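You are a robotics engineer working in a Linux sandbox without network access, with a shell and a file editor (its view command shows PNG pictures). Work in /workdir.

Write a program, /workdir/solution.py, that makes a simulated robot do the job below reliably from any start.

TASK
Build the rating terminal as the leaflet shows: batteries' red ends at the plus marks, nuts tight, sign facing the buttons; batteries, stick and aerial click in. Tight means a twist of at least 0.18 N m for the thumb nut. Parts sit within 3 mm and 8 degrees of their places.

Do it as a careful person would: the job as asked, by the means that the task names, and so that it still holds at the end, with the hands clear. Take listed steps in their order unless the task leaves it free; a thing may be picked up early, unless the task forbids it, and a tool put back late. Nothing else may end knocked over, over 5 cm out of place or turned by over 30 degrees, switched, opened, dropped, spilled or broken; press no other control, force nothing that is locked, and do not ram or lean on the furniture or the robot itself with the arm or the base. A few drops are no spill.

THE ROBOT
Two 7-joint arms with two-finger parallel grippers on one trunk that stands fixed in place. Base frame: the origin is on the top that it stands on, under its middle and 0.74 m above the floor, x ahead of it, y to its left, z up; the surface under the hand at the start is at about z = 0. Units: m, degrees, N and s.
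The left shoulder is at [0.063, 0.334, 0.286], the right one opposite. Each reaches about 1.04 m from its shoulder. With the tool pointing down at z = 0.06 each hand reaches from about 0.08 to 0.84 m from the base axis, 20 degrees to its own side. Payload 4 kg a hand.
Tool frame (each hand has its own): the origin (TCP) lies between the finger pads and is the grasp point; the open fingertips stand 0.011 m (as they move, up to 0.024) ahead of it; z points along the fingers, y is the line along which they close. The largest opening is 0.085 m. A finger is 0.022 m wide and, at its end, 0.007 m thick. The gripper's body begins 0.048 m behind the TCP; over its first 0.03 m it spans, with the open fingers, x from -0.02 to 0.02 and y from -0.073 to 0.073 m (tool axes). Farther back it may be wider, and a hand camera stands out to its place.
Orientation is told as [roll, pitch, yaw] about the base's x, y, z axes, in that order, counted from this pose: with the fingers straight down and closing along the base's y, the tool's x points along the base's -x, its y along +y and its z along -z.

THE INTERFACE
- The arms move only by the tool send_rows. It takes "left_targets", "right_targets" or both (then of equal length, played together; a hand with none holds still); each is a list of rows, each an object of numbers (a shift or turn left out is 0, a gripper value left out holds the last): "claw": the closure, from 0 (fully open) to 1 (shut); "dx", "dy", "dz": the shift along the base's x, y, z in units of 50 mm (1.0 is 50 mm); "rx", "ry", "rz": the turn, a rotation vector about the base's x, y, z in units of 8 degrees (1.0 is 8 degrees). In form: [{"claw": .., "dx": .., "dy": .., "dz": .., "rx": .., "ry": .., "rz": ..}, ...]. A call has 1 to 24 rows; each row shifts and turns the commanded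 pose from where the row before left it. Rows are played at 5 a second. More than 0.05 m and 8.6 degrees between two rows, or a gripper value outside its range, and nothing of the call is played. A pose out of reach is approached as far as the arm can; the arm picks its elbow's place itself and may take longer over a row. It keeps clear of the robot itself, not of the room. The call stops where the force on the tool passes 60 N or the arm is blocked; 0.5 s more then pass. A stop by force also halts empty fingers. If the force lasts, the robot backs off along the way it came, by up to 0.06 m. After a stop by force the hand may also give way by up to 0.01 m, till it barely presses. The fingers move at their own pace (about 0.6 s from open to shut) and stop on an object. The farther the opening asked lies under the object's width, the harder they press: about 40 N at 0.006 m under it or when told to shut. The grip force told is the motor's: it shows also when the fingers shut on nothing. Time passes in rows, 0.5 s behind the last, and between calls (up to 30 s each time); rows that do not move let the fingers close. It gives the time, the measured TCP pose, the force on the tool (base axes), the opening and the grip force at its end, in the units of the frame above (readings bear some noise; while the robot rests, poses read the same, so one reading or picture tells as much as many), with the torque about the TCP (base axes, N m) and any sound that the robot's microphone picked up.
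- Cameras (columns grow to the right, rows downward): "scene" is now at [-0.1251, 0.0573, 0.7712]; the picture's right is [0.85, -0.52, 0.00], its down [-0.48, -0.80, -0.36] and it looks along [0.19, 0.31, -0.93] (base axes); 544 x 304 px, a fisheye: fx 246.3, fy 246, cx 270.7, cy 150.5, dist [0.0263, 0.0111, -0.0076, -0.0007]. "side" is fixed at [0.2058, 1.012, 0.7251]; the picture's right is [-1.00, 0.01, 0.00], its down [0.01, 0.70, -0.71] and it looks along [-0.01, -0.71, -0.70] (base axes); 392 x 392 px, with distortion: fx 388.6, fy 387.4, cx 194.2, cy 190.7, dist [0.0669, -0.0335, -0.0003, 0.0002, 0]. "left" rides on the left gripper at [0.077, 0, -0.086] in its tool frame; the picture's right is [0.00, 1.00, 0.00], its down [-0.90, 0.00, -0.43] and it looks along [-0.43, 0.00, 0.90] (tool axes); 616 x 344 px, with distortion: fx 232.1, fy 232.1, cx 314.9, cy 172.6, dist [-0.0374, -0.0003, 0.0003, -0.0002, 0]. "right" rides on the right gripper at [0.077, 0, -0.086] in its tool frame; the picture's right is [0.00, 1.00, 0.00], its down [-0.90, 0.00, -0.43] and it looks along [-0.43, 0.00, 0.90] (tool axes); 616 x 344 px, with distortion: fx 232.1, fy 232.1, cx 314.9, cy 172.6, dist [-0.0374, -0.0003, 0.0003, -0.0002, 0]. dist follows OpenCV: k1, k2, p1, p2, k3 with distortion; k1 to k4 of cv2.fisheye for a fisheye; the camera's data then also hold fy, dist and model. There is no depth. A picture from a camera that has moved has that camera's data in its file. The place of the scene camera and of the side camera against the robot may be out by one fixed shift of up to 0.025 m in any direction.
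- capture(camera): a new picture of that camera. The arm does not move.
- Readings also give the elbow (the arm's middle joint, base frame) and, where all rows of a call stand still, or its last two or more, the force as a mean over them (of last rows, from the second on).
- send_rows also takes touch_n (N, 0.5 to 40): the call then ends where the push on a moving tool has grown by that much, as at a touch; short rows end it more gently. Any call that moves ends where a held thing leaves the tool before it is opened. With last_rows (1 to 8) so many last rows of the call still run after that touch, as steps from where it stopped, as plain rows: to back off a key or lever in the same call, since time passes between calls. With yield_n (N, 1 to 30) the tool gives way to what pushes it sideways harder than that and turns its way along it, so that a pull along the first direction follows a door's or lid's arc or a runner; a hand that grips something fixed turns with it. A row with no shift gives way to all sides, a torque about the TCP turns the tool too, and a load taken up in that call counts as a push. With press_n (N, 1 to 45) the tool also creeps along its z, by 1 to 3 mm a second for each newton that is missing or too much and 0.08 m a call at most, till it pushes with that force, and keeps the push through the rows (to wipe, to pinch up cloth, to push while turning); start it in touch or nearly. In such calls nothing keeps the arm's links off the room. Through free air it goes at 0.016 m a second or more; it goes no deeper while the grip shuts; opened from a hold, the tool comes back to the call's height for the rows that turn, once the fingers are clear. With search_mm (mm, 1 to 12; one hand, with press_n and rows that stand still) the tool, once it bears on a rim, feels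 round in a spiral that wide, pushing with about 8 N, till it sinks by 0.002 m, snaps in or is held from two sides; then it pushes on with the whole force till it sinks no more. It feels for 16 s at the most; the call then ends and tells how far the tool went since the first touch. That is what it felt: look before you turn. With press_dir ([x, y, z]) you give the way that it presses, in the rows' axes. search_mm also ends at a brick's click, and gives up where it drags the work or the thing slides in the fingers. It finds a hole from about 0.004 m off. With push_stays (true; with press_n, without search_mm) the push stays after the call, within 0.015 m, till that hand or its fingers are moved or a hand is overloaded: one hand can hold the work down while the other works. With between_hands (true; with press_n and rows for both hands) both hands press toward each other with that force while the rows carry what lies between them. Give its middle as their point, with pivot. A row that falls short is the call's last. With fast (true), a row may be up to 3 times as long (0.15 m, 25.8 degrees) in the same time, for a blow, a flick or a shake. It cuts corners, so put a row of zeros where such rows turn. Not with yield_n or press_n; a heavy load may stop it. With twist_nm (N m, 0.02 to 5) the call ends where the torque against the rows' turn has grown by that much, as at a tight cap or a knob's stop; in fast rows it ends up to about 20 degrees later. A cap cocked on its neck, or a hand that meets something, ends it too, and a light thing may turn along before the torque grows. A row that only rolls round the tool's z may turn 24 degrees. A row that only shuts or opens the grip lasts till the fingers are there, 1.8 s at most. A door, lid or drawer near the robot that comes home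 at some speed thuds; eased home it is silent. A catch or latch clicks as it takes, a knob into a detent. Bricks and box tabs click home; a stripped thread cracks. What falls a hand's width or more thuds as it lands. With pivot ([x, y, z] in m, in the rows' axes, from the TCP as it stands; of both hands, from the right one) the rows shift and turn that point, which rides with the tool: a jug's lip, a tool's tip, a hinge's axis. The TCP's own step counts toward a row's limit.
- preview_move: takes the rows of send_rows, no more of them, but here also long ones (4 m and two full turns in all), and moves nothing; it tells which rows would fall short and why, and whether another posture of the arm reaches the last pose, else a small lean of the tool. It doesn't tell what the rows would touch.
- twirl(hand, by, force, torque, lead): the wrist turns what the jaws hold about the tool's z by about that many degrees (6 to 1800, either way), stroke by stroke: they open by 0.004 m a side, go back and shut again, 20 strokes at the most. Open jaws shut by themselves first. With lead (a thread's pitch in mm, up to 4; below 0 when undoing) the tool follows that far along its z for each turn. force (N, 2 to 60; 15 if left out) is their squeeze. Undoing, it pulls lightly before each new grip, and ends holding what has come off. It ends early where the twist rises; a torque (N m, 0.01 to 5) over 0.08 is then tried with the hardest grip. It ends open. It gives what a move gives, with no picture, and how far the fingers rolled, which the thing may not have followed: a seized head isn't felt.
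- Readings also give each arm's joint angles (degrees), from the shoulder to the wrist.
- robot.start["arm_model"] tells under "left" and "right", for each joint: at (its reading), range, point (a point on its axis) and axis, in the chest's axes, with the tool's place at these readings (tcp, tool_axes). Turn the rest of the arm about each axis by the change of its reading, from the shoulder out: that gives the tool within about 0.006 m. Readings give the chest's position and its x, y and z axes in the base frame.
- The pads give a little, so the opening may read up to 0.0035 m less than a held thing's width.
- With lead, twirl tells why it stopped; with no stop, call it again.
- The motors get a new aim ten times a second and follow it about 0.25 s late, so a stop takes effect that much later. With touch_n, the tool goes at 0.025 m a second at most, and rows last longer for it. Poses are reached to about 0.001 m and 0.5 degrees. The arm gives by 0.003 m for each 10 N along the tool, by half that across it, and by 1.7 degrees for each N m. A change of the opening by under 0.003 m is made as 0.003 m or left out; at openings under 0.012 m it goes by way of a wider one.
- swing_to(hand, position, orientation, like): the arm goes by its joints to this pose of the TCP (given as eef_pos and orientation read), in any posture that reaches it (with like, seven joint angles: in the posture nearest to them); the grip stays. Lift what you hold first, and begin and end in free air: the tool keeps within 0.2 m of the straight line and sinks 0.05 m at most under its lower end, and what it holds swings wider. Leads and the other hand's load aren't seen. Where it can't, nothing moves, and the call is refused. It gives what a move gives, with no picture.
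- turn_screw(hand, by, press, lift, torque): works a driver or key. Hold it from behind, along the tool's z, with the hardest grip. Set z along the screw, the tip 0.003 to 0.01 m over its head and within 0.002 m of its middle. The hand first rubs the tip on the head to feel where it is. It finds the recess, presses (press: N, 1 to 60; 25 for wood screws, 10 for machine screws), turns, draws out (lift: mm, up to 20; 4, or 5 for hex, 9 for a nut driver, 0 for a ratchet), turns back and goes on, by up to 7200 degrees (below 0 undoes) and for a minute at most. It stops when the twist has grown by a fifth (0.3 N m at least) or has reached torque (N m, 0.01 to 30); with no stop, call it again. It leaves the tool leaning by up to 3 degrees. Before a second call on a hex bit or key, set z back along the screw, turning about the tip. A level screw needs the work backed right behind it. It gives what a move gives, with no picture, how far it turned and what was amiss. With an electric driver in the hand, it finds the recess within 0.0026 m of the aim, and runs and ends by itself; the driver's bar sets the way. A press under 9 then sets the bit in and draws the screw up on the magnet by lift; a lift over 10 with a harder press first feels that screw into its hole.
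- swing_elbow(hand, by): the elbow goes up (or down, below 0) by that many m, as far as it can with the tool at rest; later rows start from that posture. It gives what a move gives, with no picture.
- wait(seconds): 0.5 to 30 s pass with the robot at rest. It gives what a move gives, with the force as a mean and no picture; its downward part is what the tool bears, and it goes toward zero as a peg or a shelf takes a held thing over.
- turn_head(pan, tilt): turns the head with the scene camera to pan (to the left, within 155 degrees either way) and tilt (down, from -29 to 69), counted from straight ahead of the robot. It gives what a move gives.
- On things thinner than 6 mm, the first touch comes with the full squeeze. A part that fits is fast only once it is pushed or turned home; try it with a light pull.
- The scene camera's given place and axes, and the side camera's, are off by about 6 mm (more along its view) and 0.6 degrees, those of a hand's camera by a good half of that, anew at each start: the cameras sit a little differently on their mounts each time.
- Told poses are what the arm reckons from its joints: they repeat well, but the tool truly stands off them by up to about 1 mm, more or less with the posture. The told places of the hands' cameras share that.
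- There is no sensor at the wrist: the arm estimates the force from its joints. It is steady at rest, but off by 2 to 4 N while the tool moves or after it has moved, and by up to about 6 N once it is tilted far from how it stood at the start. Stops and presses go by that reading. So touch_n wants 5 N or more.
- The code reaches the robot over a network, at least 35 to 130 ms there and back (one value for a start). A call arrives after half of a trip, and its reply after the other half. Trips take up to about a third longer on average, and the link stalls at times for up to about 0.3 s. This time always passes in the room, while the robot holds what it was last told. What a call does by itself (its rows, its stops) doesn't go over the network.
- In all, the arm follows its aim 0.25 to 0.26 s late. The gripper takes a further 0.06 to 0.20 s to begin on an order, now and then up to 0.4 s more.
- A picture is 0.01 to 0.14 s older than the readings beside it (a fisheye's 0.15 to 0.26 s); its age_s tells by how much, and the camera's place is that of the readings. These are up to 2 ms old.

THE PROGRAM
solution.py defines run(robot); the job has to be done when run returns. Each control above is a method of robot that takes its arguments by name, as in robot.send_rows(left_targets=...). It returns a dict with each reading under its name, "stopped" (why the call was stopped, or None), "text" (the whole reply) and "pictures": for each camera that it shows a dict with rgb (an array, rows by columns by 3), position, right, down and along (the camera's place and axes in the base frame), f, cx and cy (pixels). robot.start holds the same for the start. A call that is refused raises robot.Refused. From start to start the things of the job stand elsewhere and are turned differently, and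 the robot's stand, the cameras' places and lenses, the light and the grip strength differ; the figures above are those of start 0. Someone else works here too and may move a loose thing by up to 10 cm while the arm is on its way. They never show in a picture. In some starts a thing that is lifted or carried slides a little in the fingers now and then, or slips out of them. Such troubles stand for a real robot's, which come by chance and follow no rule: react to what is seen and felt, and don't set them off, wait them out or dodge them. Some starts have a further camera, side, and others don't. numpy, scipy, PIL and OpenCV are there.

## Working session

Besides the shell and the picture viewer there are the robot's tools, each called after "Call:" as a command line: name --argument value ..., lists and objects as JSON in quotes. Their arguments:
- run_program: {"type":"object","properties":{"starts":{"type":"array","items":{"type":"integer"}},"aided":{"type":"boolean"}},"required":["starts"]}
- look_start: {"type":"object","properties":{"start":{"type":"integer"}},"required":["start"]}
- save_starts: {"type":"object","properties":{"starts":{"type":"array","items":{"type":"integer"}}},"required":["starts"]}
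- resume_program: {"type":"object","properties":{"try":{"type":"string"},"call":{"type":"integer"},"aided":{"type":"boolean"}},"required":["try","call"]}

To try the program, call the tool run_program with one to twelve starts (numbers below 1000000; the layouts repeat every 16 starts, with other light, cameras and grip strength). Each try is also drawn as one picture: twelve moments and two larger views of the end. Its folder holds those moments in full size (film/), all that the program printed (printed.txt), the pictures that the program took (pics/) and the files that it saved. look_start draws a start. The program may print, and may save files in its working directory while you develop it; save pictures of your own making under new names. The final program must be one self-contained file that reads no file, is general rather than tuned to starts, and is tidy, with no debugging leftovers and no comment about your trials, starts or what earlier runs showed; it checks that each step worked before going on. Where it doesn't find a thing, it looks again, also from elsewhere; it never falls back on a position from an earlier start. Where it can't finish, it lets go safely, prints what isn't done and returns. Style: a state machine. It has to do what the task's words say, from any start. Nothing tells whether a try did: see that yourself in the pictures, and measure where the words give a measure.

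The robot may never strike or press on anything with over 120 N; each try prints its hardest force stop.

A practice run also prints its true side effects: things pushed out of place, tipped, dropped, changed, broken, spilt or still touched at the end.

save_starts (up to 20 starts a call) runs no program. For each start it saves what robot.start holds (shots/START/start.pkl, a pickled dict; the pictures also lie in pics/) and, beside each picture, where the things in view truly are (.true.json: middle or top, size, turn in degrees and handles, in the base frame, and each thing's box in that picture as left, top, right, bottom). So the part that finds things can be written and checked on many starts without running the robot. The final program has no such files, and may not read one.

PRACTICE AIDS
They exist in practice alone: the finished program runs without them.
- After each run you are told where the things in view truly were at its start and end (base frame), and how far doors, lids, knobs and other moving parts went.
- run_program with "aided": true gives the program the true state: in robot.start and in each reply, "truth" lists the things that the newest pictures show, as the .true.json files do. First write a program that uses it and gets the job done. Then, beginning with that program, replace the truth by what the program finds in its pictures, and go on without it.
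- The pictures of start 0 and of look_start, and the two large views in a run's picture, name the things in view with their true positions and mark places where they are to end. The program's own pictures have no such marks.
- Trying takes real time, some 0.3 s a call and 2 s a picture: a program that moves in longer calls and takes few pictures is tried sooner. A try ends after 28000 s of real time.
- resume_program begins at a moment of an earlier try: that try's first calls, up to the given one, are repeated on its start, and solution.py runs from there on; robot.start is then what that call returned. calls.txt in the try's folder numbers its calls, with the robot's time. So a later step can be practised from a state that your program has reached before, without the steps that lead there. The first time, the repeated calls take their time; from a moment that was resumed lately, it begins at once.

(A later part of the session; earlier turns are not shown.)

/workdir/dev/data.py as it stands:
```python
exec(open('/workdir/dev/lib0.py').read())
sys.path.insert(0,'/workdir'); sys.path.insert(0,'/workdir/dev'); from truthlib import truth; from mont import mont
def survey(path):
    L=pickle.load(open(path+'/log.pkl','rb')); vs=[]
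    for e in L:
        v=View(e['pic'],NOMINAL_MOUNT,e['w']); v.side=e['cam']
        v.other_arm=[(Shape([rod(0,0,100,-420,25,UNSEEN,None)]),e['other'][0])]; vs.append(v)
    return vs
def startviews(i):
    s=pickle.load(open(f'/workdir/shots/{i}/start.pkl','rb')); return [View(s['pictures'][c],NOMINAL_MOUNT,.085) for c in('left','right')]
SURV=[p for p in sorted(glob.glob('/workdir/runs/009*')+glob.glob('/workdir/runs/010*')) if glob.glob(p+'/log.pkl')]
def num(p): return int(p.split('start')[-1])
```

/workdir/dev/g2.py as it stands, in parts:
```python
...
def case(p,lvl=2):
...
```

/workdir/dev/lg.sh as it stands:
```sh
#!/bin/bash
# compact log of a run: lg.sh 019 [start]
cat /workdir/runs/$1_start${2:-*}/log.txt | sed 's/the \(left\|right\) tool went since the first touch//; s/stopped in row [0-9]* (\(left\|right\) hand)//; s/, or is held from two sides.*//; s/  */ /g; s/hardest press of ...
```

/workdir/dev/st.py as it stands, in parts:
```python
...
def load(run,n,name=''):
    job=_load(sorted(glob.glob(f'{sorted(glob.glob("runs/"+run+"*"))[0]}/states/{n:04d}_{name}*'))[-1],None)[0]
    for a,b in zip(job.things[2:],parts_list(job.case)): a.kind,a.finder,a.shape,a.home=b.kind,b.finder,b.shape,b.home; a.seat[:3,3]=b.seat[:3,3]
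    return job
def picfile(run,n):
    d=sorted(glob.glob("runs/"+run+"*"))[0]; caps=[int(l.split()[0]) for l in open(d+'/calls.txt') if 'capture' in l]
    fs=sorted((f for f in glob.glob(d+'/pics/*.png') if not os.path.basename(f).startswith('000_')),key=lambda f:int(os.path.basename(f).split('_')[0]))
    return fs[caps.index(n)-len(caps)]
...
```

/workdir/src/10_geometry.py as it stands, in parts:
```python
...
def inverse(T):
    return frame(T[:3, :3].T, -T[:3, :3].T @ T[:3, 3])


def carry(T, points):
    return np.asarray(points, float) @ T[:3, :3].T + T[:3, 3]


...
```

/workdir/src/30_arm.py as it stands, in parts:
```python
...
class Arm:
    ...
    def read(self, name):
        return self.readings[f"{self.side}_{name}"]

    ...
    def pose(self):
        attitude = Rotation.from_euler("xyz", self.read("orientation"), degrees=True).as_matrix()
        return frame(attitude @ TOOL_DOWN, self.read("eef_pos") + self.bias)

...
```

```bash
cd /workdir; cat src/35_parts.py
```

```text
# --------------------------------------------------------------------------- the parts and how to hold them

HOVER = 0.055
ROUND = [turn(EZ, degrees) for degrees in range(0, 360, 15)]
PITCHES = (0, -15, 15, -30, 30, -45, 45)

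Hold = collections.namedtuple("Hold", "tool width cost frail", defaults=[False])  # a frail hold is no good for pushing
Grasp = collections.namedtuple("Grasp", "tool spin opening cost")
Move = collections.namedtuple("Move", "arm hold pick place goal cost")


@dataclasses.dataclass
class Kind:
    """What is known of a sort of part."""

    finder: object
    holds: list
    spins: list  # the turns that leave it as it was
    rests: list  # the attitudes in which it may be put down on the way
    depth: float  # how far it goes down from the rim of its seat
    entered: float = 3.5 * MM  # it has found its way in when it stands less than this above its seat
    clicks: bool = False
    screws: bool = False
    in_hand: bool = False  # its only hold is the one that it was measured to be in


def holds(point, width, depths, azimuths=(0,), side=0, pitches=PITCHES, cost=0.0):
    """Tool poses in a part's frame that grip it at point, coming from above or turned by `side` about the closing axis.

    The fingers' foremost corner passes the point by one of the depths, and sideways by 3 at least; sizes are in mm.
    """
    found = []
    for azimuth, pitch, (rank, depth) in itertools.product(azimuths, pitches, enumerate(depths)):
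        lean = np.sign(pitch)
        corner = pointing(np.multiply(point, MM), azimuth, side) @ shift(-lean * max(3, 11 - 0.3 * abs(pitch)) * MM, 0, depth * MM)
        tool = corner @ turn(EY, pitch) @ shift(lean * 11 * MM, 0, -fingertip(width * MM))
        found.append(Hold(tool, width * MM, cost + 0.8 * rank + (pitch / 45) ** 2))
    return found


def crosswise(heights, width, depth, azimuths=(0,)):
    """The holds that suit a part while it lies: square to its length at one of the heights, or aslant to stand it up."""
    return [hold._replace(frail=True) for (rank, z), side in itertools.product(enumerate(heights), SIDES)
            for hold in holds((0, 0, z), width, [depth], azimuths, 90 * side, (0, -45, 45), 2 + rank)]


def endwise(shape, depth, cost, spins=ROUND[:1], pitches=(0,)):
    """The holds that close on the two ends of a part, with the fingers in the middle or to one side."""
    return [hold._replace(tool=frame(None, shape.middle) @ spin @ turn(EX, 90) @ hold.tool)
            for spin, aside in itertools.product(spins, (0, -1, 1))
            for hold in holds((7 * aside, 0, 0), (shape.hi - shape.lo)[2] / MM, [depth], (0, 180), 0, pitches, cost + abs(aside))]


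def all_ways(attitude):
    return [spin @ attitude for spin in ROUND[::2]]


def button_kind(paint):
    finder = Small(button_shape(paint), [(EX, 0, 1, 7), (EX, 0, 0.97), (EX, 14, 0.92), (EX, 27, 0.95), (EX, 101, 0.92), (EX, 180, 0.92)])
    grips = holds((0, 0, 19), 28, (7, 3)) + holds((0, 0, 8.5), 34.4, (6,), side=180, cost=1)
    return Kind(finder, grips, ROUND, ROUND[:1] + all_ways(turn(EX, 101)), 7 * MM)


LAID, ON_EDGE = (all_ways(turn(axis, 90)) + all_ways(turn(axis, -90)) for axis in (EX, EY))
STICK_HOME, AERIAL_HOME, SIGN_HOME = shift(-0.09, 0.075, 0.004), shift(0.09, 0.075, 0.012), shift(0, 0.085, 0.012)
TRAY_FINDER = Flat(TRAY, "grey", [0], slack((6, 6, 0.3), (0.1, 0.1, 3)),
                   contents=[(STICK, STICK_HOME), (AERIAL, AERIAL_HOME), (SIGN, SIGN_HOME)])
CASE_FINDER = Flat(CASE, "grey", [0], slack((6, 6, 0.3), (0.1, 0.1, 3)))
BOARD_KIND = Kind(Flat(BOARD, "green", [0.014, 0], slack((6, 6, 2), (2, 1, 3)), BUTTON_PITCH * MM),
                  [hold for azimuth in range(0, 180, 30) for hold in holds((0, 0, 8), 17.8, [3.5], [azimuth], cost=abs(azimuth - 90) / 45)],
                  ROUND[::12], ROUND[:12:2], 9.6 * MM)
PLATE_KIND = Kind(Flat(PLATE, "white", [0.014, PLATE_SEAT * MM, 0], slack((6, 6, 2), (3, 3, 3))),
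                  holds((0, BLOCK_Y, 13), 18, [6.5], (0, 180)), ROUND[:1], ROUND[::2], 18 * MM)
BATTERY_KIND = Kind(Small(BATTERY, [(EX, 90, 1), (EX, 73, 0.95), (EX, 107, 0.95), (EX, 0, 0.94), (EX, 180, 0.94)]),
                    holds((0, 0, 0), 14, (5.5, 3.5), side=90) + holds((0, 0, 0), 14, (5.5, 3.5), side=-90) + endwise(BATTERY, 5.5, 4),
                    ROUND, LAID[:12], 7 * MM, 4.8 * MM, clicks=True)
NUT_KIND = Kind(Small(NUT, [(EX, 0, 1), (EX, 20, 0.94), (EX, 90, 0.95), (EX, 180, 0.92)]),
                holds((0, 0, 0), 25.6, (5, 2)) + crosswise([2.4], 25.6, 7) + endwise(NUT, 5, 2)
                + holds((0, 0, 2.4), 25.6, [2.5], side=180, cost=1),
                ROUND, ROUND[:1] + LAID[:12], 10 * MM, 8.1 * MM, screws=True)
STICK_KIND = Kind(Marked(STICK, [(EX, 0, 1, 8), (EX, 0, 0.95), (EX, 90, 0.94), (EY, 90, 0.94), (EX, 180, 0.9)], stick_plug),
                  holds((0, 0, 32), 8.6, (12, 7), (0, 180)) + holds((0, 0, 32), 17.4, (12, 3), (90, 270), cost=0.5)
                  + crosswise([29, 14, 38], 8.6, 6, (0, 180)) + crosswise([29, 14, 38], 17.4, 3, (90, 270))
                  + endwise(STICK, 3, 4, ROUND[::6]), ROUND[:1], ROUND[::2] + LAID + ON_EDGE, 7.2 * MM, 5.9 * MM, clicks=True)
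AERIAL_KIND = Kind(Small(AERIAL, [(EX, 0, 1), (EX, 91, 0.95), (EX, 75, 0.9), (EX, 105, 0.9)]),
                   holds((0, 0, 21), 12.6, (9, 4.5)) + crosswise([22, 6, 38], 12.6, 5) + endwise(AERIAL, 4, 5),
                   ROUND, ROUND[:1] + LAID[:12], 7 * MM, 4.5 * MM, clicks=True)
SIGN_KIND = Kind(Marked(SIGN, [(EX, 0, 1, 15), (EX, 0, 0.92), (EY, 90, 0.92), (EX, 90, 0.94), (EX, 70, 0.9), (EX, 20, 0.9)], sign_print),
                 holds((0, 0, 63), 4, [12], (0, 180)) + crosswise([38, 58, 18], 70, 1.6, (90, 270))
                 + endwise(SIGN, 1.6, 3, ROUND[::12], (0, 45))
                 + [hold for side, z in itertools.product(SIDES, (55, 20))
                    for hold in holds((side * 20, 0, z), 4, [12], (0, 180), -90 * side, (-45, 0, 45), 2)],
                 ROUND[:1], LAID + ON_EDGE, 14 * MM, 8 * MM)


class Thing:
    """Something on the table. A part also has its seat in the case's frame, and a guide to find the seat by."""

    def __init__(self, name, finder, kind=None, guide=None, seat=None, home=None):
        self.name, self.finder, self.shape = name, finder, finder.shape
        self.kind, self.guide, self.seat, self.home = kind, guide, seat, home
        self.pose = self.last_seen = None
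        self.fitted, self.inspected, self.tries, self.searches = False, False, 0, 0

    @property
    def centre(self):
        return carry(self.pose, self.shape.middle)

    def lose(self):
        """Marks it as something that has to be looked for, around where it was."""
        self.last_seen, self.pose, self.fitted = self.centre, None, False


def part(name, kind, guide, x, y, z, attitude=np.eye(4), home=None):
    return Thing(name, kind.finder, kind, guide, shift(x * MM, y * MM, z * MM) @ attitude, home)


def parts_list(case):
    """The parts in the leaflet's order."""
    board = part("switch board", BOARD_KIND, case, 0, BUTTON_Y, RAILS)
    plate = part("face plate", PLATE_KIND, case, 0, 0, PLATE_SEAT)
    top = PLATE_SEAT + PLATE_TOP
    return ([part("battery", BATTERY_KIND, case, x, BAY_Y, 19, turn(EY, 90)) for x in BAYS] + [board]
            + [part(f"{colour} button", button_kind(PAINTS[colour]), board, (k - 2) * BUTTON_PITCH, BUTTON_Y, RAILS + 5)
               for k, colour in enumerate(BUTTON_COLOURS)] + [plate]
            + [part("thumb nut", NUT_KIND, plate, side * STUD_X, STUD_Y, top + 7) for side in SIDES]
            + [part("memory stick", STICK_KIND, plate, -SOCKET_X, BLOCK_Y, top + 5.2, home=STICK_HOME),
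               part("aerial", AERIAL_KIND, plate, SOCKET_X, BLOCK_Y, top + 4, home=AERIAL_HOME),
               part("sign", SIGN_KIND, plate, 0, BLOCK_Y, top + 2, home=SIGN_HOME)])


def backed(tool, height):
    """The tool's pose drawn up by height, along the faces of its pads."""
    return moved(tool, height * unit(EZ - tool[2, 1] * tool[:3, 1]))


class Grasps:
    """The best grasp of a part at one pose, for each arm and hold. At its seat the hand should stand more upright."""

    def __init__(self, kind, pose, arms, bodies, whim, at_seat=False):
        self.kind, self.pose, self.bodies = kind, pose, bodies
        self.tools = pose @ np.array(kind.spins)[None] @ np.array([hold.tool for hold in kind.holds])[:, None]
        tools = self.tools.reshape(-1, 4, 4)
        lifted = tools + (shift(0, 0, HOVER) - np.eye(4))
        tilt, lean = np.degrees(np.arccos(np.clip(-tools[:, 2, 2], -1, 1))), np.degrees(np.arcsin(np.abs(tools[:, 2, 1]).clip(0, 1)))
        steepest = 7 if at_seat and kind.screws else 56
        awkward = np.where((tilt < steepest) & (lean < 16), (2.5 if at_seat else 1) * (tilt / 30) ** 2 + (lean / 8) ** 2, np.inf)
        awkward += np.repeat([15 * (hold.frail and at_seat and kind.clicks) for hold in kind.holds], len(kind.spins))
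        self.least, self.settled = {}, {}
        for arm in arms:
            turned = (arm.postures(tools)[2] / 180) ** 2
            costs = awkward + 2 * arm.strain(tools) + arm.strain(lifted) + arm.crowded(tools) + 0.5 * turned
            costs += whim * np.random.random(len(tools))
            self.least[arm] = costs.reshape(self.tools.shape[:2])

    def crowding(self, tool, width, opening):
        """What it costs that the hand comes near other things on its way down."""
        wide, shut = hand_balls(round(opening, 4)), hand_balls(round(width + 0.6 * MM, 4))
        itself = [(self.kind.finder.shape, self.pose)]
        if not self.kind.in_hand and clearance([backed(tool, h) for h in (0, 0.01, 0.025)], wide, itself, MM) < 0:
            return np.inf
        nearest = min(clearance([tool], balls, self.bodies, MM) for balls in (wide, shut))
        if nearest < -3 * MM:
            return np.inf
        room = clearance([backed(tool, h) for h in (0.004, 0.014, 0.03, HOVER)], wide, self.bodies, 5 * MM)
        return np.inf if room < -3 * MM else (4 + 3 * (0.5 - nearest / MM)) * (nearest < 0.5 * MM) + ((5 - room / MM) / 2.5) ** 2

    def best(self, arm, index):
        if (arm, index) not in self.settled:
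            width, costs = self.kind.holds[index].width, self.least[arm][index]
            best = Grasp(None, None, None, np.inf)
            for k, (margin, extra) in itertools.product(np.argsort(costs), ((12 * MM, 0), (6 * MM, 0.7))):
                if costs[k] + extra < best.cost:
                    tool, opening = self.tools[index, k], min(width + margin, FULL_OPENING)
                    cost = costs[k] + extra + self.crowding(tool, width, opening)
                    if cost < best.cost:
                        best = Grasp(tool, self.kind.spins[k], opening, cost)
            self.settled[arm, index] = best
        return self.settled[arm, index]


def best_move(source, target, limit=np.inf):
    """The cheapest way to take a part in one grip from the source (None: it is in the hand) to the target, or None."""
    ends = [target] + [source] * (source is not None)
    options = [(hold.cost + sum(end.least[arm][index].min() for end in ends), arm, index, hold)
               for arm in target.least for index, hold in enumerate(target.kind.holds)]
    move = None
    for bound, arm, index, hold in sorted(options, key=lambda option: option[0]):
        if bound >= limit:
            break
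        grasps = [end.best(arm, index) for end in ends]
        cost = hold.cost + sum(grasp.cost for grasp in grasps)
        if cost < limit:
            move, limit = Move(arm, hold, grasps[-1], grasps[0], target.pose, cost), cost
    return move


def drags(start, bodies, suits):
    """Poses that suit the case and that it can be dragged to without nearing the bodies, the nearest first."""
    def gaps(pose):
        return np.array([shape.gap(carry(inverse(T) @ pose, FOOTPRINT)).min() for shape, T in bodies])

    allowed, steps = np.minimum(0.015, gaps(start) - MM), np.arange(-12, 13) * 0.011
    for x, y, yaw in sorted(itertools.product(steps, steps, (0, -13, 13, -26, 26, -45, 45, -70, 70)),
                            key=lambda drag: (np.hypot(*drag[:2]) / 0.05) ** 3 + abs(drag[2] / 30) ** 3):
        goal = moved(start @ turn(EZ, yaw), (x, y, 0))
        if suits(goal) and all((gaps(pose) > allowed).all() for pose in between(start, goal, 0.01, 4)[::-1]):
            yield goal


def ways_out(shape, pose, arms, bodies, whim):
    """Ways to draw a part into the open, the best first: an arm, the pose of its shut fingers on the part's top, and a step."""
    def room(step):
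        return sum(clearance([shift(*step * share)], halo, bodies, 5 * MM) for share in (0.5, 1)) + whim * np.random.random() * MM

    skin = shape.balls(6 * MM)
    skin[:, :3] = carry(pose, skin[:, :3])
    bottom, top = skin[:, 2].min(), np.r_[carry(pose, shape.middle)[:2], skin[:, 2].max() + fingertip(0)]
    halo = skin * (1, 1, 0, 0) + (0, 0, bottom + 0.025, 0.02)
    for step in sorted((far * compass(degrees) for far in (0.04, 0.07) for degrees in range(0, 360, 15)), key=room, reverse=True):
        course = np.array([shift(*step * share) for share in np.linspace(0, 1, 8)])
        if clearance(course[1:], skin[skin[:, 2] > bottom + 3 * MM], bodies, 0) > -2 * MM:
            for lead, arm in itertools.product((0, 3 * MM, 6 * MM), arms):
                tools = np.array([pointing(top + lead * unit(step), yaw) for yaw in range(0, 360, 15)])
                costs = arm.strain(tools) + arm.strain(course[-1] @ shift(0, 0, HOVER) @ tools) + arm.crowded(tools)
                for k in np.argsort(costs)[:np.sum(costs < 3)]:
                    if clearance(course @ tools[k], hand_balls(0), bodies, MM) > 0:
                        yield arm, tools[k], step


def resting_places(shape, rests, bodies, table, near):
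    """For each of a part's rests: poses on the bare table with room around them, some near a point and some between the arms."""
    plan = GRID[::3, ::3]
    eye = np.array([0.3, 0.1, 30.0])
    bare = (cast(bodies, eye, unit(plan.reshape(-1, 3) - eye))[2] < 0).reshape(plan.shape[:2]) & table[::3, ::3]
    room = cv2.distanceTransform(np.pad(bare & (plan[..., 0] > 0.05), 1).astype(np.uint8), cv2.DIST_L2, 5)[1:-1, 1:-1] * 3 * CELL
    for attitude in rests:
        outline = carry(attitude, shape.corners - shape.middle)
        footprint = np.zeros((31, 31), np.uint8)
        cv2.fillConvexPoly(footprint, cv2.convexHull(np.round(outline[:, 1::-1] / (3 * CELL) + 15).astype(np.int32)), 1)
        margin = cv2.erode(room, footprint)
        for wish in (near, (0.33, 0.0), (0.3, 0.3)):
            merit = np.where(margin > 0.02, 3 * np.minimum(margin, 0.07) - lengths(plan[..., :2] - wish[:2]), -np.inf)
            if merit.max() > -np.inf:
                spot = plan[np.unravel_index(merit.argmax(), merit.shape)]
                yield moved(attitude, spot - carry(attitude, shape.middle) - outline[:, 2].min() * EZ)
```

```bash
cd /workdir; cat dev/st.py; ls runs | tail -20; ls runs/038_*60*/states 2>/dev/null | tail -50 | tr '\n' ' '
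```

```text
# load a saved state offline:  job=load('runs/012_start0', 74)
import glob,sys,os
_cwd=os.getcwd(); os.makedirs('/tmp/st',exist_ok=True); os.chdir('/tmp/st'); __name__='dev'
for f in sorted(glob.glob('/workdir/src/*.py'))+['/workdir/dev/harness.py']: exec(compile(open(f).read(),f,'exec'))
os.chdir('/workdir'); sys.path.insert(0,'dev'); from mont import mont
import json
fit=_fit
def load(run,n,name=''):
    job=_load(sorted(glob.glob(f'{sorted(glob.glob("runs/"+run+"*"))[0]}/states/{n:04d}_{name}*'))[-1],None)[0]
    for a,b in zip(job.things[2:],parts_list(job.case)): a.kind,a.finder,a.shape,a.home=b.kind,b.finder,b.shape,b.home; a.seat[:3,3]=b.seat[:3,3]
    return job
def picfile(run,n):
    d=sorted(glob.glob("runs/"+run+"*"))[0]; caps=[int(l.split()[0]) for l in open(d+'/calls.txt') if 'capture' in l]
    fs=sorted((f for f in glob.glob(d+'/pics/*.png') if not os.path.basename(f).startswith('000_')),key=lambda f:int(os.path.basename(f).split('_')[0]))
    return fs[caps.index(n)-len(caps)]
def pic(run,n,job,w=None):
    f=picfile(run,n); p=json.load(open(f[:-3]+'json')); p['rgb']=cv2.imread(f)[:,:,::-1].copy()
    a=job.left if 'left' in f else job.right; v=View(p,a.mount,a.width if w is None else w,a.offset); return v
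def overlay(v,items,others=(),s=3,size=None,centre=None):
    im=cv2.resize(np.clip(v.rgb,0,255).astype(np.uint8)[:,:,::-1],None,fx=s,fy=s,interpolation=cv2.INTER_CUBIC).copy()
    for (sh,T),col in zip(items,[(255,0,255),(0,255,0),(255,255,0),(0,255,255)]*9):
        e=Edges(v,sh,T,[b for b in list(others)+list(items) if b[1] is not T]+v.hiding)
        for p in v.project(carry(T,e.points)): cv2.circle(im,tuple(np.round((p*s+(s-1)/2)*8).astype(int)),7,col,-1,cv2.LINE_AA,3)
    if size:
        c=v.project(carry(items[0][1],items[0][0].middle) if centre is None else centre)*s; im=cv2.getRectSubPix(im,(size*s,size*s),(float(round(c[0])),float(round(c[1]))))
    return im
def mload(i,pat='*choose*',k=0): return _load(sorted(glob.glob(f'/tmp/mock{i}/states/{pat}'))[k],None)[0]
def top(job,extra=(),s=700):
    im=np.full((int(.8*s),int(1.3*s),3),255,np.uint8); P=lambda p:np.round(np.c_[(0.85-p[:,1])*s,(0.7-p[:,0])*s]).astype(np.int32)
    for (sh,T),col in [(b,(0,0,0)) for b in job.bodies()+job.rest]+[(b,(0,0,255)) for b in extra]:
        if sh is WALL: continue
        for so in (sh.solids if sh is TRUNK else [None]):
            cv2.polylines(im,[cv2.convexHull(P(carry(T,so.corners() if so else sh.corners)))],True,col,1,cv2.LINE_AA)
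        if sh is CASE:
            for p in P(carry(T,[(-.113,.036,0),(.113,.036,0)])): cv2.circle(im,tuple(map(int,p)),4,col,-1)
    return im
def calviews(run,side):
    d=sorted(glob.glob("runs/"+run+"*"))[0]; S=sorted(glob.glob(d+'/states/*')); a=int(os.path.basename([s for s in S if 'calibrate' in s][-1])[:4]); b=int(os.path.basename([s for s in S if 'find_parts' in s][-1])[:4])
    job=load(run,a,'calibrate'); caps=[int(l.split()[0]) for l in open(d+'/calls.txt') if 'capture' in l and a<int(l.split()[0])<=b and side in picfile(run,int(l.split()[0]))]
    return job,[pic(run,n,job,w) for n,w in zip(caps,(.085,.03,.06,.015))]
def state(run,name,k=0): return load(run,int(os.path.basename(sorted(glob.glob(f'{sorted(glob.glob("runs/"+run+"*"))[0]}/states/*{name}*'))[k])[:4]),name)
exec(open('/workdir/dev/data.py').read().split('def truth')[0].split('\n',99)[0]) if 0 else None
def true_things(i):
    out=[]
    for f in sorted(glob.glob(f'/workdir/shots/{i%16}/pics/*true.json')):
        j=json.load(open(f))
        for t in (j if isinstance(j,list) else j['things']):
            if not any(u['name']==t['name'] and u['centre']==t['centre'] for u in out): out.append(t)
    return out
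def true_tray(i):
    t=[t for t in true_things(i) if 'sign' in t['name']][0]; return level(*t['centre'][:2],0,t['yaw'])@shift(0,-.085,0)
036_start20
036_start21
036_start26
036_start27
037_start48
037_start49
037_start50
037_start51
037_start52
037_start53
037_start54
037_start55
038_start56
038_start57
038_start58
038_start59
038_start60
038_start61
038_start62
038_start63
0354_choose.pkl 0366_pick.pkl 0378_align.pkl 0384_insert.pkl 0385_release.pkl 0388_choose.pkl 0389_noway.pk 0389_recover.pkl 0392_choose.pkl 0393_noway.pk 0393_recover.pkl 0395_choose.pkl 0396_noway.pk 0396_recover.pkl 0398_choose.pkl 0399_noway.pk 0399_recover.pkl 0401_choose.pkl 0402_noway.pk 0402_recover.pkl 0404_choose.pkl 0405_noway.pk 0405_recover.pkl 0407_choose.pkl 0408_noway.pk 0408_recover.pkl 0410_choose.pkl 0411_noway.pk 0411_recover.pkl 0413_choose.pkl 0414_noway.pk 0414_recover.pkl 0416_choose.pkl 0417_noway.pk 0417_recover.pkl 0419_choose.pkl 0420_noway.pk 0420_recover.pkl 0422_choose.pkl 0423_noway.pk 0423_recover.pkl 0425_choose.pkl 0426_noway.pk 0426_recover.pkl 0428_choose.pkl 0429_noway.pk 0429_recover.pkl 0431_choose.pkl 0437_pick.pkl 0444_finish.pkl 
```

```bash
cd /workdir; W=170 dev/lg.sh 038 63 | grep -v "swing\|fit#\|twirl" | head -150
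```

```text
[0 t=0.0] rise 
[2 t=1.8] survey 
 noway left 13 ways [0.39 0.37 0.34] 0 -> [0.24 0.66 0.33] 240 [ 0.5 79.6 172.63 0.01 0.52 78.69 -1.39 0. ] [104. -30. 78. 98. 30. 89. 152.]
 cpu 9
[45 t=54.6] calibrate 
 left [1. 0.17 0.82] [-0.13 0.15 -0.21] [ 0. 0. -0.43]
 right [ 1.78 0.94 -2.93] [-0.31 -0.13 0. ] [ 0.33 0.43 -1.04]
 cpu 22
[89 t=126.4] find_parts 
 tray [311.73 -37.99 13.97] tip0
 case [272.9 259.3 22. ] tip0
 battery [393.08 233.13 6.82] tip90
 battery [389.43 175.39 6.04] tip90
 battery [147.28 140.15 6.92] tip90
 switch board [383.44 570.89 18.37] tip0
 red button [94.07 -6.22 14.9 ] tip0
 orange button [232.45 62.05 19.92] tip0
 yellow button [ 113.76 -106.08 14.77] tip1
 teal button [ 54.41 117.14 15.2 ] tip27
 green button [231.11 -37.85 19.93] tip1
 face plate [230.87 582.82 23.46] tip0
 thumb nut [339.26 -83.38 18.18] tip0
 thumb nut [340.07 5.42 19.74] tip19
 memory stick [386.62 51.03 24.46] tip1
 aerial [ 385.45 -128.6 51.29] tip0
 sign [397.44 -38.91 49.37] tip1
 cpu 34
[89 t=126.4] approach battery 
[98 t=168.8] pick [394.06 232.87 6.89] tip89 
 move left seat cost 1.1 tilt 14,15 open 26,26 [ 0.27 20.41 -25.55 43.39]
 #104 176.8 l 1  z 28.5 F [0.3, -0.1, 0.1] w 0.014 43.5
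 #113 187.9 l 4 touch_n: 9 z 56.1 F [0.9, -1.2, 0.0] w 0.014 43.9
 #116 190.0 l 2 touch_n: 9 z 49.9 F [1.1, -0.4, -0.4] w 0.014 43.7
[116 t=190.0] insert short 9.8
 #117 191.8 l 10 touch_n: 6 z 45.1 F [0.8, -0.1, -2.8] w 0.014 44.0 : TOUCH
 #118 193.1 l 3 press_n: 7 z 45.0 F [-0.6, -0.1, 10.0] w 0.014 44.3
 #119 194.7 l 5 press_n: 25 z 40.2 F [-2.0, -0.4, 26.6] w 0.014 43.7 heard: snap
[120 t=195.4] release short 0.1
[122 t=197.9] approach battery 
[131 t=209.4] pick [390.59 176.05 6.92] tip90 
 move right seat cost 0.2 tilt 0,0 open 26,26 [ 0.65 61.98 26.49 0. ]
 #137 216.5 r 1  z 26.8 F [-2.0, -0.4, 0.4] w 0.014 44.1
 #143 222.1 r 5  z 71.4 F [-0.8, -0.4, -0.6] w 0.0 35.5 : the held thing left the tool
 !! SETBACK : the held thing left the tool
[143 t=222.1] recover 
 #144 223.8 r wait seconds: 1 z 71.3 F [-0.5, -0.7, -0.8] w 0.0 35.4
[146 t=226.7] seek battery 
[152 t=233.3] approach battery 
 !! SETBACK no grasp takes the battery further
[152 t=233.3] recover 
[152 t=233.3] draw_out 
 #161 253.8 r 1  z 101.5 F [0.2, -0.2, 1.1] w 0.0 35.2
 #162 258.8 r 21 touch_n: 6 z 45.8 F [-0.4, -0.6, 0.6] w 0.0 35.5 : TOUCH
 #163 263.0 r 18 press_n: 7 z 32.1 F [8.0, -3.2, 6.6] w 0.0 35.4
 cpu 5
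[165 t=264.8] seek battery 
[172 t=273.9] approach battery 
 !! SETBACK no grasp takes the battery further
[172 t=273.9] recover 
[172 t=273.9] draw_out 
 #183 304.3 l 1  z 102.6 F [0.9, -1.1, -1.0] w 0.0 34.7
 #184 309.0 l 21 touch_n: 6 z 47.8 F [-0.4, 0.0, 0.8] w 0.0 35.7 : TOUCH
 #185 313.2 l 18 press_n: 7 z 32.1 F [0.5, -1.1, 2.0] w 0.0 35.3
 cpu 7
[186 t=314.2] seek battery 
[192 t=320.0] approach battery 
 #213 preview(1) (row 3: the arm would meet the other arm; short by 0.006 m and 0.0 degrees; no clear postu [82.0, 43.5, -3.8, 96.1, 63.9, 54.1, -126.2]
 noway right 13 ways [0.32 0.17 0.13] 184 -> [0.32 0.25 0.09] 185 [ 0.5 52.23 -125.17 61.72 0.57 55.8 -120.07 57.97] [ 82. 44. -4. 96. 64. 54. -126.]
 noway right 13 ways [ 0.46 -0.28 0.33] 190 -> [0.32 0.25 0.09] 185 [ 0.54 79.81 1.92 0.31 0.57 55.8 -120.07 57.97] [-16. 16. -32. 86. 9. 81. -6.]
 !! SETBACK the right arm has no way there
 cpu 8
[225 t=365.2] recover 
[227 t=369.1] approach battery 
 #237 preview(11) (row 11: the arm would meet the other arm; short by 0.008 m and 0.0 degrees; no clear post [82.2, 43.6, -3.3, 96.1, 63.8, 54.0, -125.9]
 noway right 13 ways [0.33 0.17 0.13] 185 -> [0.32 0.25 0.09] 185 [ 0.5 52.23 -125.12 62.08 0.57 55.8 -120.07 57.97] [ 82. 44. -3. 96. 64. 54. -126.]
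 noway right 13 ways [ 0.46 -0.28 0.33] 190 -> [0.32 0.25 0.09] 185 [ 0.54 79.35 2.28 0.1 0.57 55.8 -120.07 57.97] [-17. 16. -32. 86. 8. 80. -6.]
 !! SETBACK the right arm has no way there
 cpu 4
[247 t=394.0] recover 
[249 t=398.0] approach battery 
 noway right 13 ways [0.32 0.17 0.13] 185 -> [0.32 0.25 0.09] 185 [ 0.5 52.09 -125.35 62.07 0.57 55.8 -120.07 57.97] [ 83. 44. -2. 96. 63. 54. -126.]
 #264 preview(21) (row 17: the arm would meet the other arm; short by 0.006 m and 0.0 degrees; no clear post [-2.9, 13.6, -13.6, 86.9, 3.4, 80.0, -1.2]
 noway right 13 ways [ 0.46 -0.28 0.33] 190 -> [0.32 0.25 0.09] 185 [ 0.54 79.68 2.02 0.11 0.57 55.8 -120.07 57.97] [-19. 16. -36. 86. 10. 81. -8.]
 !! SETBACK the right arm has no way there
 cpu 5
[269 t=423.2] recover 
[271 t=427.4] approach battery 
 noway right 13 ways [0.33 0.17 0.13] 185 -> [0.32 0.25 0.09] 185 [ 0.5 52.36 -124.98 61.77 0.57 55.8 -120.07 57.97] [ 80. 44. -6. 96. 65. 56. -127.]
 #290 preview(31) (row 13: the arm would meet the other arm; short by 0.004 m and 0.0 degrees; no clear post [-18.9, 16.4, -35.7, 86.0, 9.8, 80.9, -7.5]
 noway right 13 ways [ 0.46 -0.28 0.33] 190 -> [0.32 0.25 0.09] 185 [ 0.54 79.77 1.93 0.21 0.57 55.8 -120.07 57.97] [-19. 16. -36. 86. 10. 81. -8.]
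 !! SETBACK the right arm has no way there
 cpu 5
[291 t=453.4] recover 
[293 t=457.6] approach battery 
 noway right 13 ways [0.33 0.17 0.13] 185 -> [0.32 0.25 0.09] 185 [ 0.5 52.59 -125.04 61.88 0.57 55.8 -120.07 57.97] [ 81. 44. -6. 96. 65. 55. -127.]
 noway right 13 ways [ 0.46 -0.28 0.33] 190 -> [0.32 0.25 0.09] 185 [ 0.54 79.81 2.08 0.21 0.57 55.8 -120.07 57.97] [-16. 16. -31. 86. 8. 80. -6.]
 !! SETBACK the right arm has no way there
 cpu 5
[313 t=484.9] recover 
[315 t=488.8] approach battery 
 #323 preview(41) (row 3: the arm would meet the other arm; short by 0.006 m and 0.0 degrees; no clear postu [82.0, 43.7, -3.7, 96.0, 64.1, 54.2, -126.2]
 noway right 13 ways [0.33 0.17 0.13] 185 -> [0.32 0.25 0.09] 185 [ 0.5 52.22 -125.4 62.1 0.57 55.8 -120.07 57.97] [ 82. 44. -4. 96. 64. 54. -126.]
 noway right 13 ways [ 0.46 -0.28 0.33] 190 -> [0.32 0.25 0.09] 185 [ 0.54 79.48 2.16 0.09 0.57 55.8 -120.07 57.97] [-17. 16. -32. 86. 8. 80. -6.]
 !! SETBACK the right arm has no way there
 cpu 5
[335 t=513.9] recover 
[337 t=518.0] approach battery 
 #347 preview(51) (row 11: the arm would meet the other arm; short by 0.008 m and 0.0 degrees; no clear post [82.6, 43.6, -2.9, 95.9, 63.4, 54.1, -125.6]
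 noway right 13 ways [0.33 0.17 0.13] 185 -> [0.32 0.25 0.09] 185 [ 0.5 52.44 -124.87 61.84 0.57 55.8 -120.07 57.97] [ 83. 44. -3. 96. 63. 54. -126.]
 noway right 13 ways [ 0.46 -0.28 0.33] 190 -> [0.32 0.25 0.09] 185 [ 0.54 79.76 1.58 0.41 0.57 55.8 -120.07 57.97] [-15. 15. -30. 86. 8. 80. -6.]
 !! SETBACK the right arm has no way there
 cpu 5
[357 t=543.4] recover 
[359 t=547.3] approach battery 
 noway right 13 ways [0.32 0.17 0.13] 185 -> [0.32 0.25 0.09] 185 [ 0.5 52.49 -125.18 62.01 0.57 55.8 -120.07 57.97] [ 83. 44. -3. 96. 64. 54. -126.]
 #374 preview(61) (row 17: the arm would meet the other arm; short by 0.004 m and 0.0 degrees; no clear post [-4.0, 13.5, -14.8, 87.2, 3.5, 79.7, -1.1]
 noway right 13 ways [ 0.46 -0.28 0.33] 190 -> [0.32 0.25 0.09] 185 [ 0.54 79.33 2.13 0.09 0.57 55.8 -120.07 57.97] [-16. 15. -31. 87. 8. 80. -6.]
 !! SETBACK the right arm has no way there
 cpu 5
[379 t=572.6] recover 
[381 t=576.5] approach battery 
 noway right 13 ways [0.33 0.17 0.13] 185 -> [0.32 0.25 0.09] 185 [ 0.5 52.4 -125.12 62.05 0.57 55.8 -120.07 57.97] [ 81. 44. -5. 96. 65. 55. -126.]
 #399 preview(71) (row 13: the arm would meet the other arm; short by 0.004 m and 0.0 degrees; no clear post [-16.5, 15.6, -32.1, 86.4, 8.6, 80.5, -5.9]
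 noway right 13 ways [ 0.46 -0.28 0.33] 190 -> [0.32 0.25 0.09] 185 [ 0.54 79.61 2.34 0.2 0.57 55.8 -120.07 57.97] [-16. 16. -32. 86. 9. 80. -6.]
 !! SETBACK the right arm has no way there
 cpu 5
[400 t=603.1] recover 
[402 t=607.0] approach battery 
 noway right 13 ways [0.33 0.17 0.13] 185 -> [0.32 0.25 0.09] 185 [ 0.5 52.17 -124.92 61.78 0.57 55.8 -120.07 57.97] [ 83. 43. -2. 96. 63. 53. -125.]
 #419 634.0 r 1  z 88.1 F [0.2, -0.8, -0.8] w 0.0612 0.0 right hand out of reach, approached as far as the arm can: row 1 (row 1: the arm would meet the other arm; short 
 #420 634.8 r 1  z 88.2 F [0.0, -0.8, -1.0] w 0.0612 0.0 right hand out of reach, approached as far as the arm can: row 1 (row 1: the arm would meet the other arm; short 
 !! SETBACK the right arm fell short
[420 t=634.8] recover 
[423 t=644.0] approach battery 
 noway right 13 ways [0.33 0.17 0.13] 185 -> [0.32 0.25 0.09] 185 [ 0.5 52.21 -125.06 62.13 0.57 55.8 -120.07 57.97] [ 82. 44. -3. 96. 64. 54. -126.]
 #438 preview(81) (row 17: the arm would meet the other arm; short by 0.004 m and 0.0 degrees; no clear post [-4.1, 13.9, -15.2, 86.5, 3.7, 80.3, -1.6]
 noway right 13 ways [ 0.46 -0.28 0.33] 190 -> [0.32 0.25 0.09] 185 [ 0.54 79.88 1.93 0.11 0.57 55.8 -120.07 57.97] [-16. 16. -31. 86. 8. 81. -6.]
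 !! SETBACK the right arm has no way there
 cpu 5
[443 t=669.0] recover 
[445 t=672.9] approach battery 
 noway right 13 ways [0.33 0.17 0.13] 185 -> [0.32 0.25 0.09] 185 [ 0.5 52.25 -125.62 62.25 0.57 55.8 -120.07 57.97] [ 83. 44. -3. 96. 64. 54. -126.]
 #464 preview(91) (row 13: the arm would meet the other arm; short by 0.006 m and 0.0 degrees; no clear post [-17.0, 15.8, -33.0, 86.2, 8.8, 80.6, -6.3]
 noway right 13 ways [ 0.46 -0.28 0.33] 190 -> [0.32 0.25 0.09] 185 [ 0.54 79.62 2.29 0.2 0.57 55.8 -120.07 57.97] [-17. 16. -33. 86. 9. 81. -6.]
 !! SETBACK the right arm has no way there
 cpu 5
[465 t=698.3] finish 
```

```bash
cd /workdir; cat > /tmp/t.py <<'E'
exec(open('/workdir/dev/st.py').read())
for run,n,name in (('038_start60',392,'choose'),('038_start63',227,'choose'),('038_start63',152,'recover'),('038_start63',172,'recover')):
    try:
        job=load(run,n,name)
    except Exception as e:
        print(e); continue
    p=next(t for t in job.parts if not t.fitted)
    print(p.name,(p.centre*1000).round(1),p.pose[:3,2].round(2), (carry(inverse(job.case.pose),p.centre)*1000).round(1), (inverse(job.case.pose)@p.pose)[:3,2].round(2), 'elbows',job.left.read('elbow'),job.right.read('elbow'))
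ims=[cv2.imread(picfile('038_start63',n)) for n in [int(l.split()[0]) for l in open('runs/038_start63/calls.txt') if 'capture' in l and 145<int(l.split()[0])<215]]
print(len(ims))
cv2.imwrite('/tmp/a.png',np.vstack([np.hstack(ims[k:k+3]) for k in range(0,len(ims)//3*3,3)][:4]))
E
python /tmp/t.py
```

```text
teal button [135.2 185.9  15.7] [ 0.61  0.77 -0.19] [121.2 156.1  15.7] [-0.6  -0.77 -0.19] elbows [0.1169, 0.3761, 0.7001] [0.1649, -0.2829, 0.6908]
battery [325.8 252.4  14.1] [ 0.08 -1.    0.01] [10.9 52.1 14.1] [1.   0.01 0.01] elbows [0.109, 0.3799, 0.7011] [0.154, -0.3191, 0.6962]
battery [330.  252.5  13.9] [ 0.19 -0.98  0.  ] [11.1 56.2 13.9] [0.99 0.12 0.  ] elbows [0.095, 0.3841, 0.702] [0.198, -0.0599, 0.5779]
battery [326.  254.8  14. ] [ 0.18 -0.98 -0.  ] [ 8.6 52.5 14. ] [ 0.99  0.12 -0.  ] elbows [0.095, 0.3841, 0.702] [0.205, -0.0679, 0.5819]
14
```

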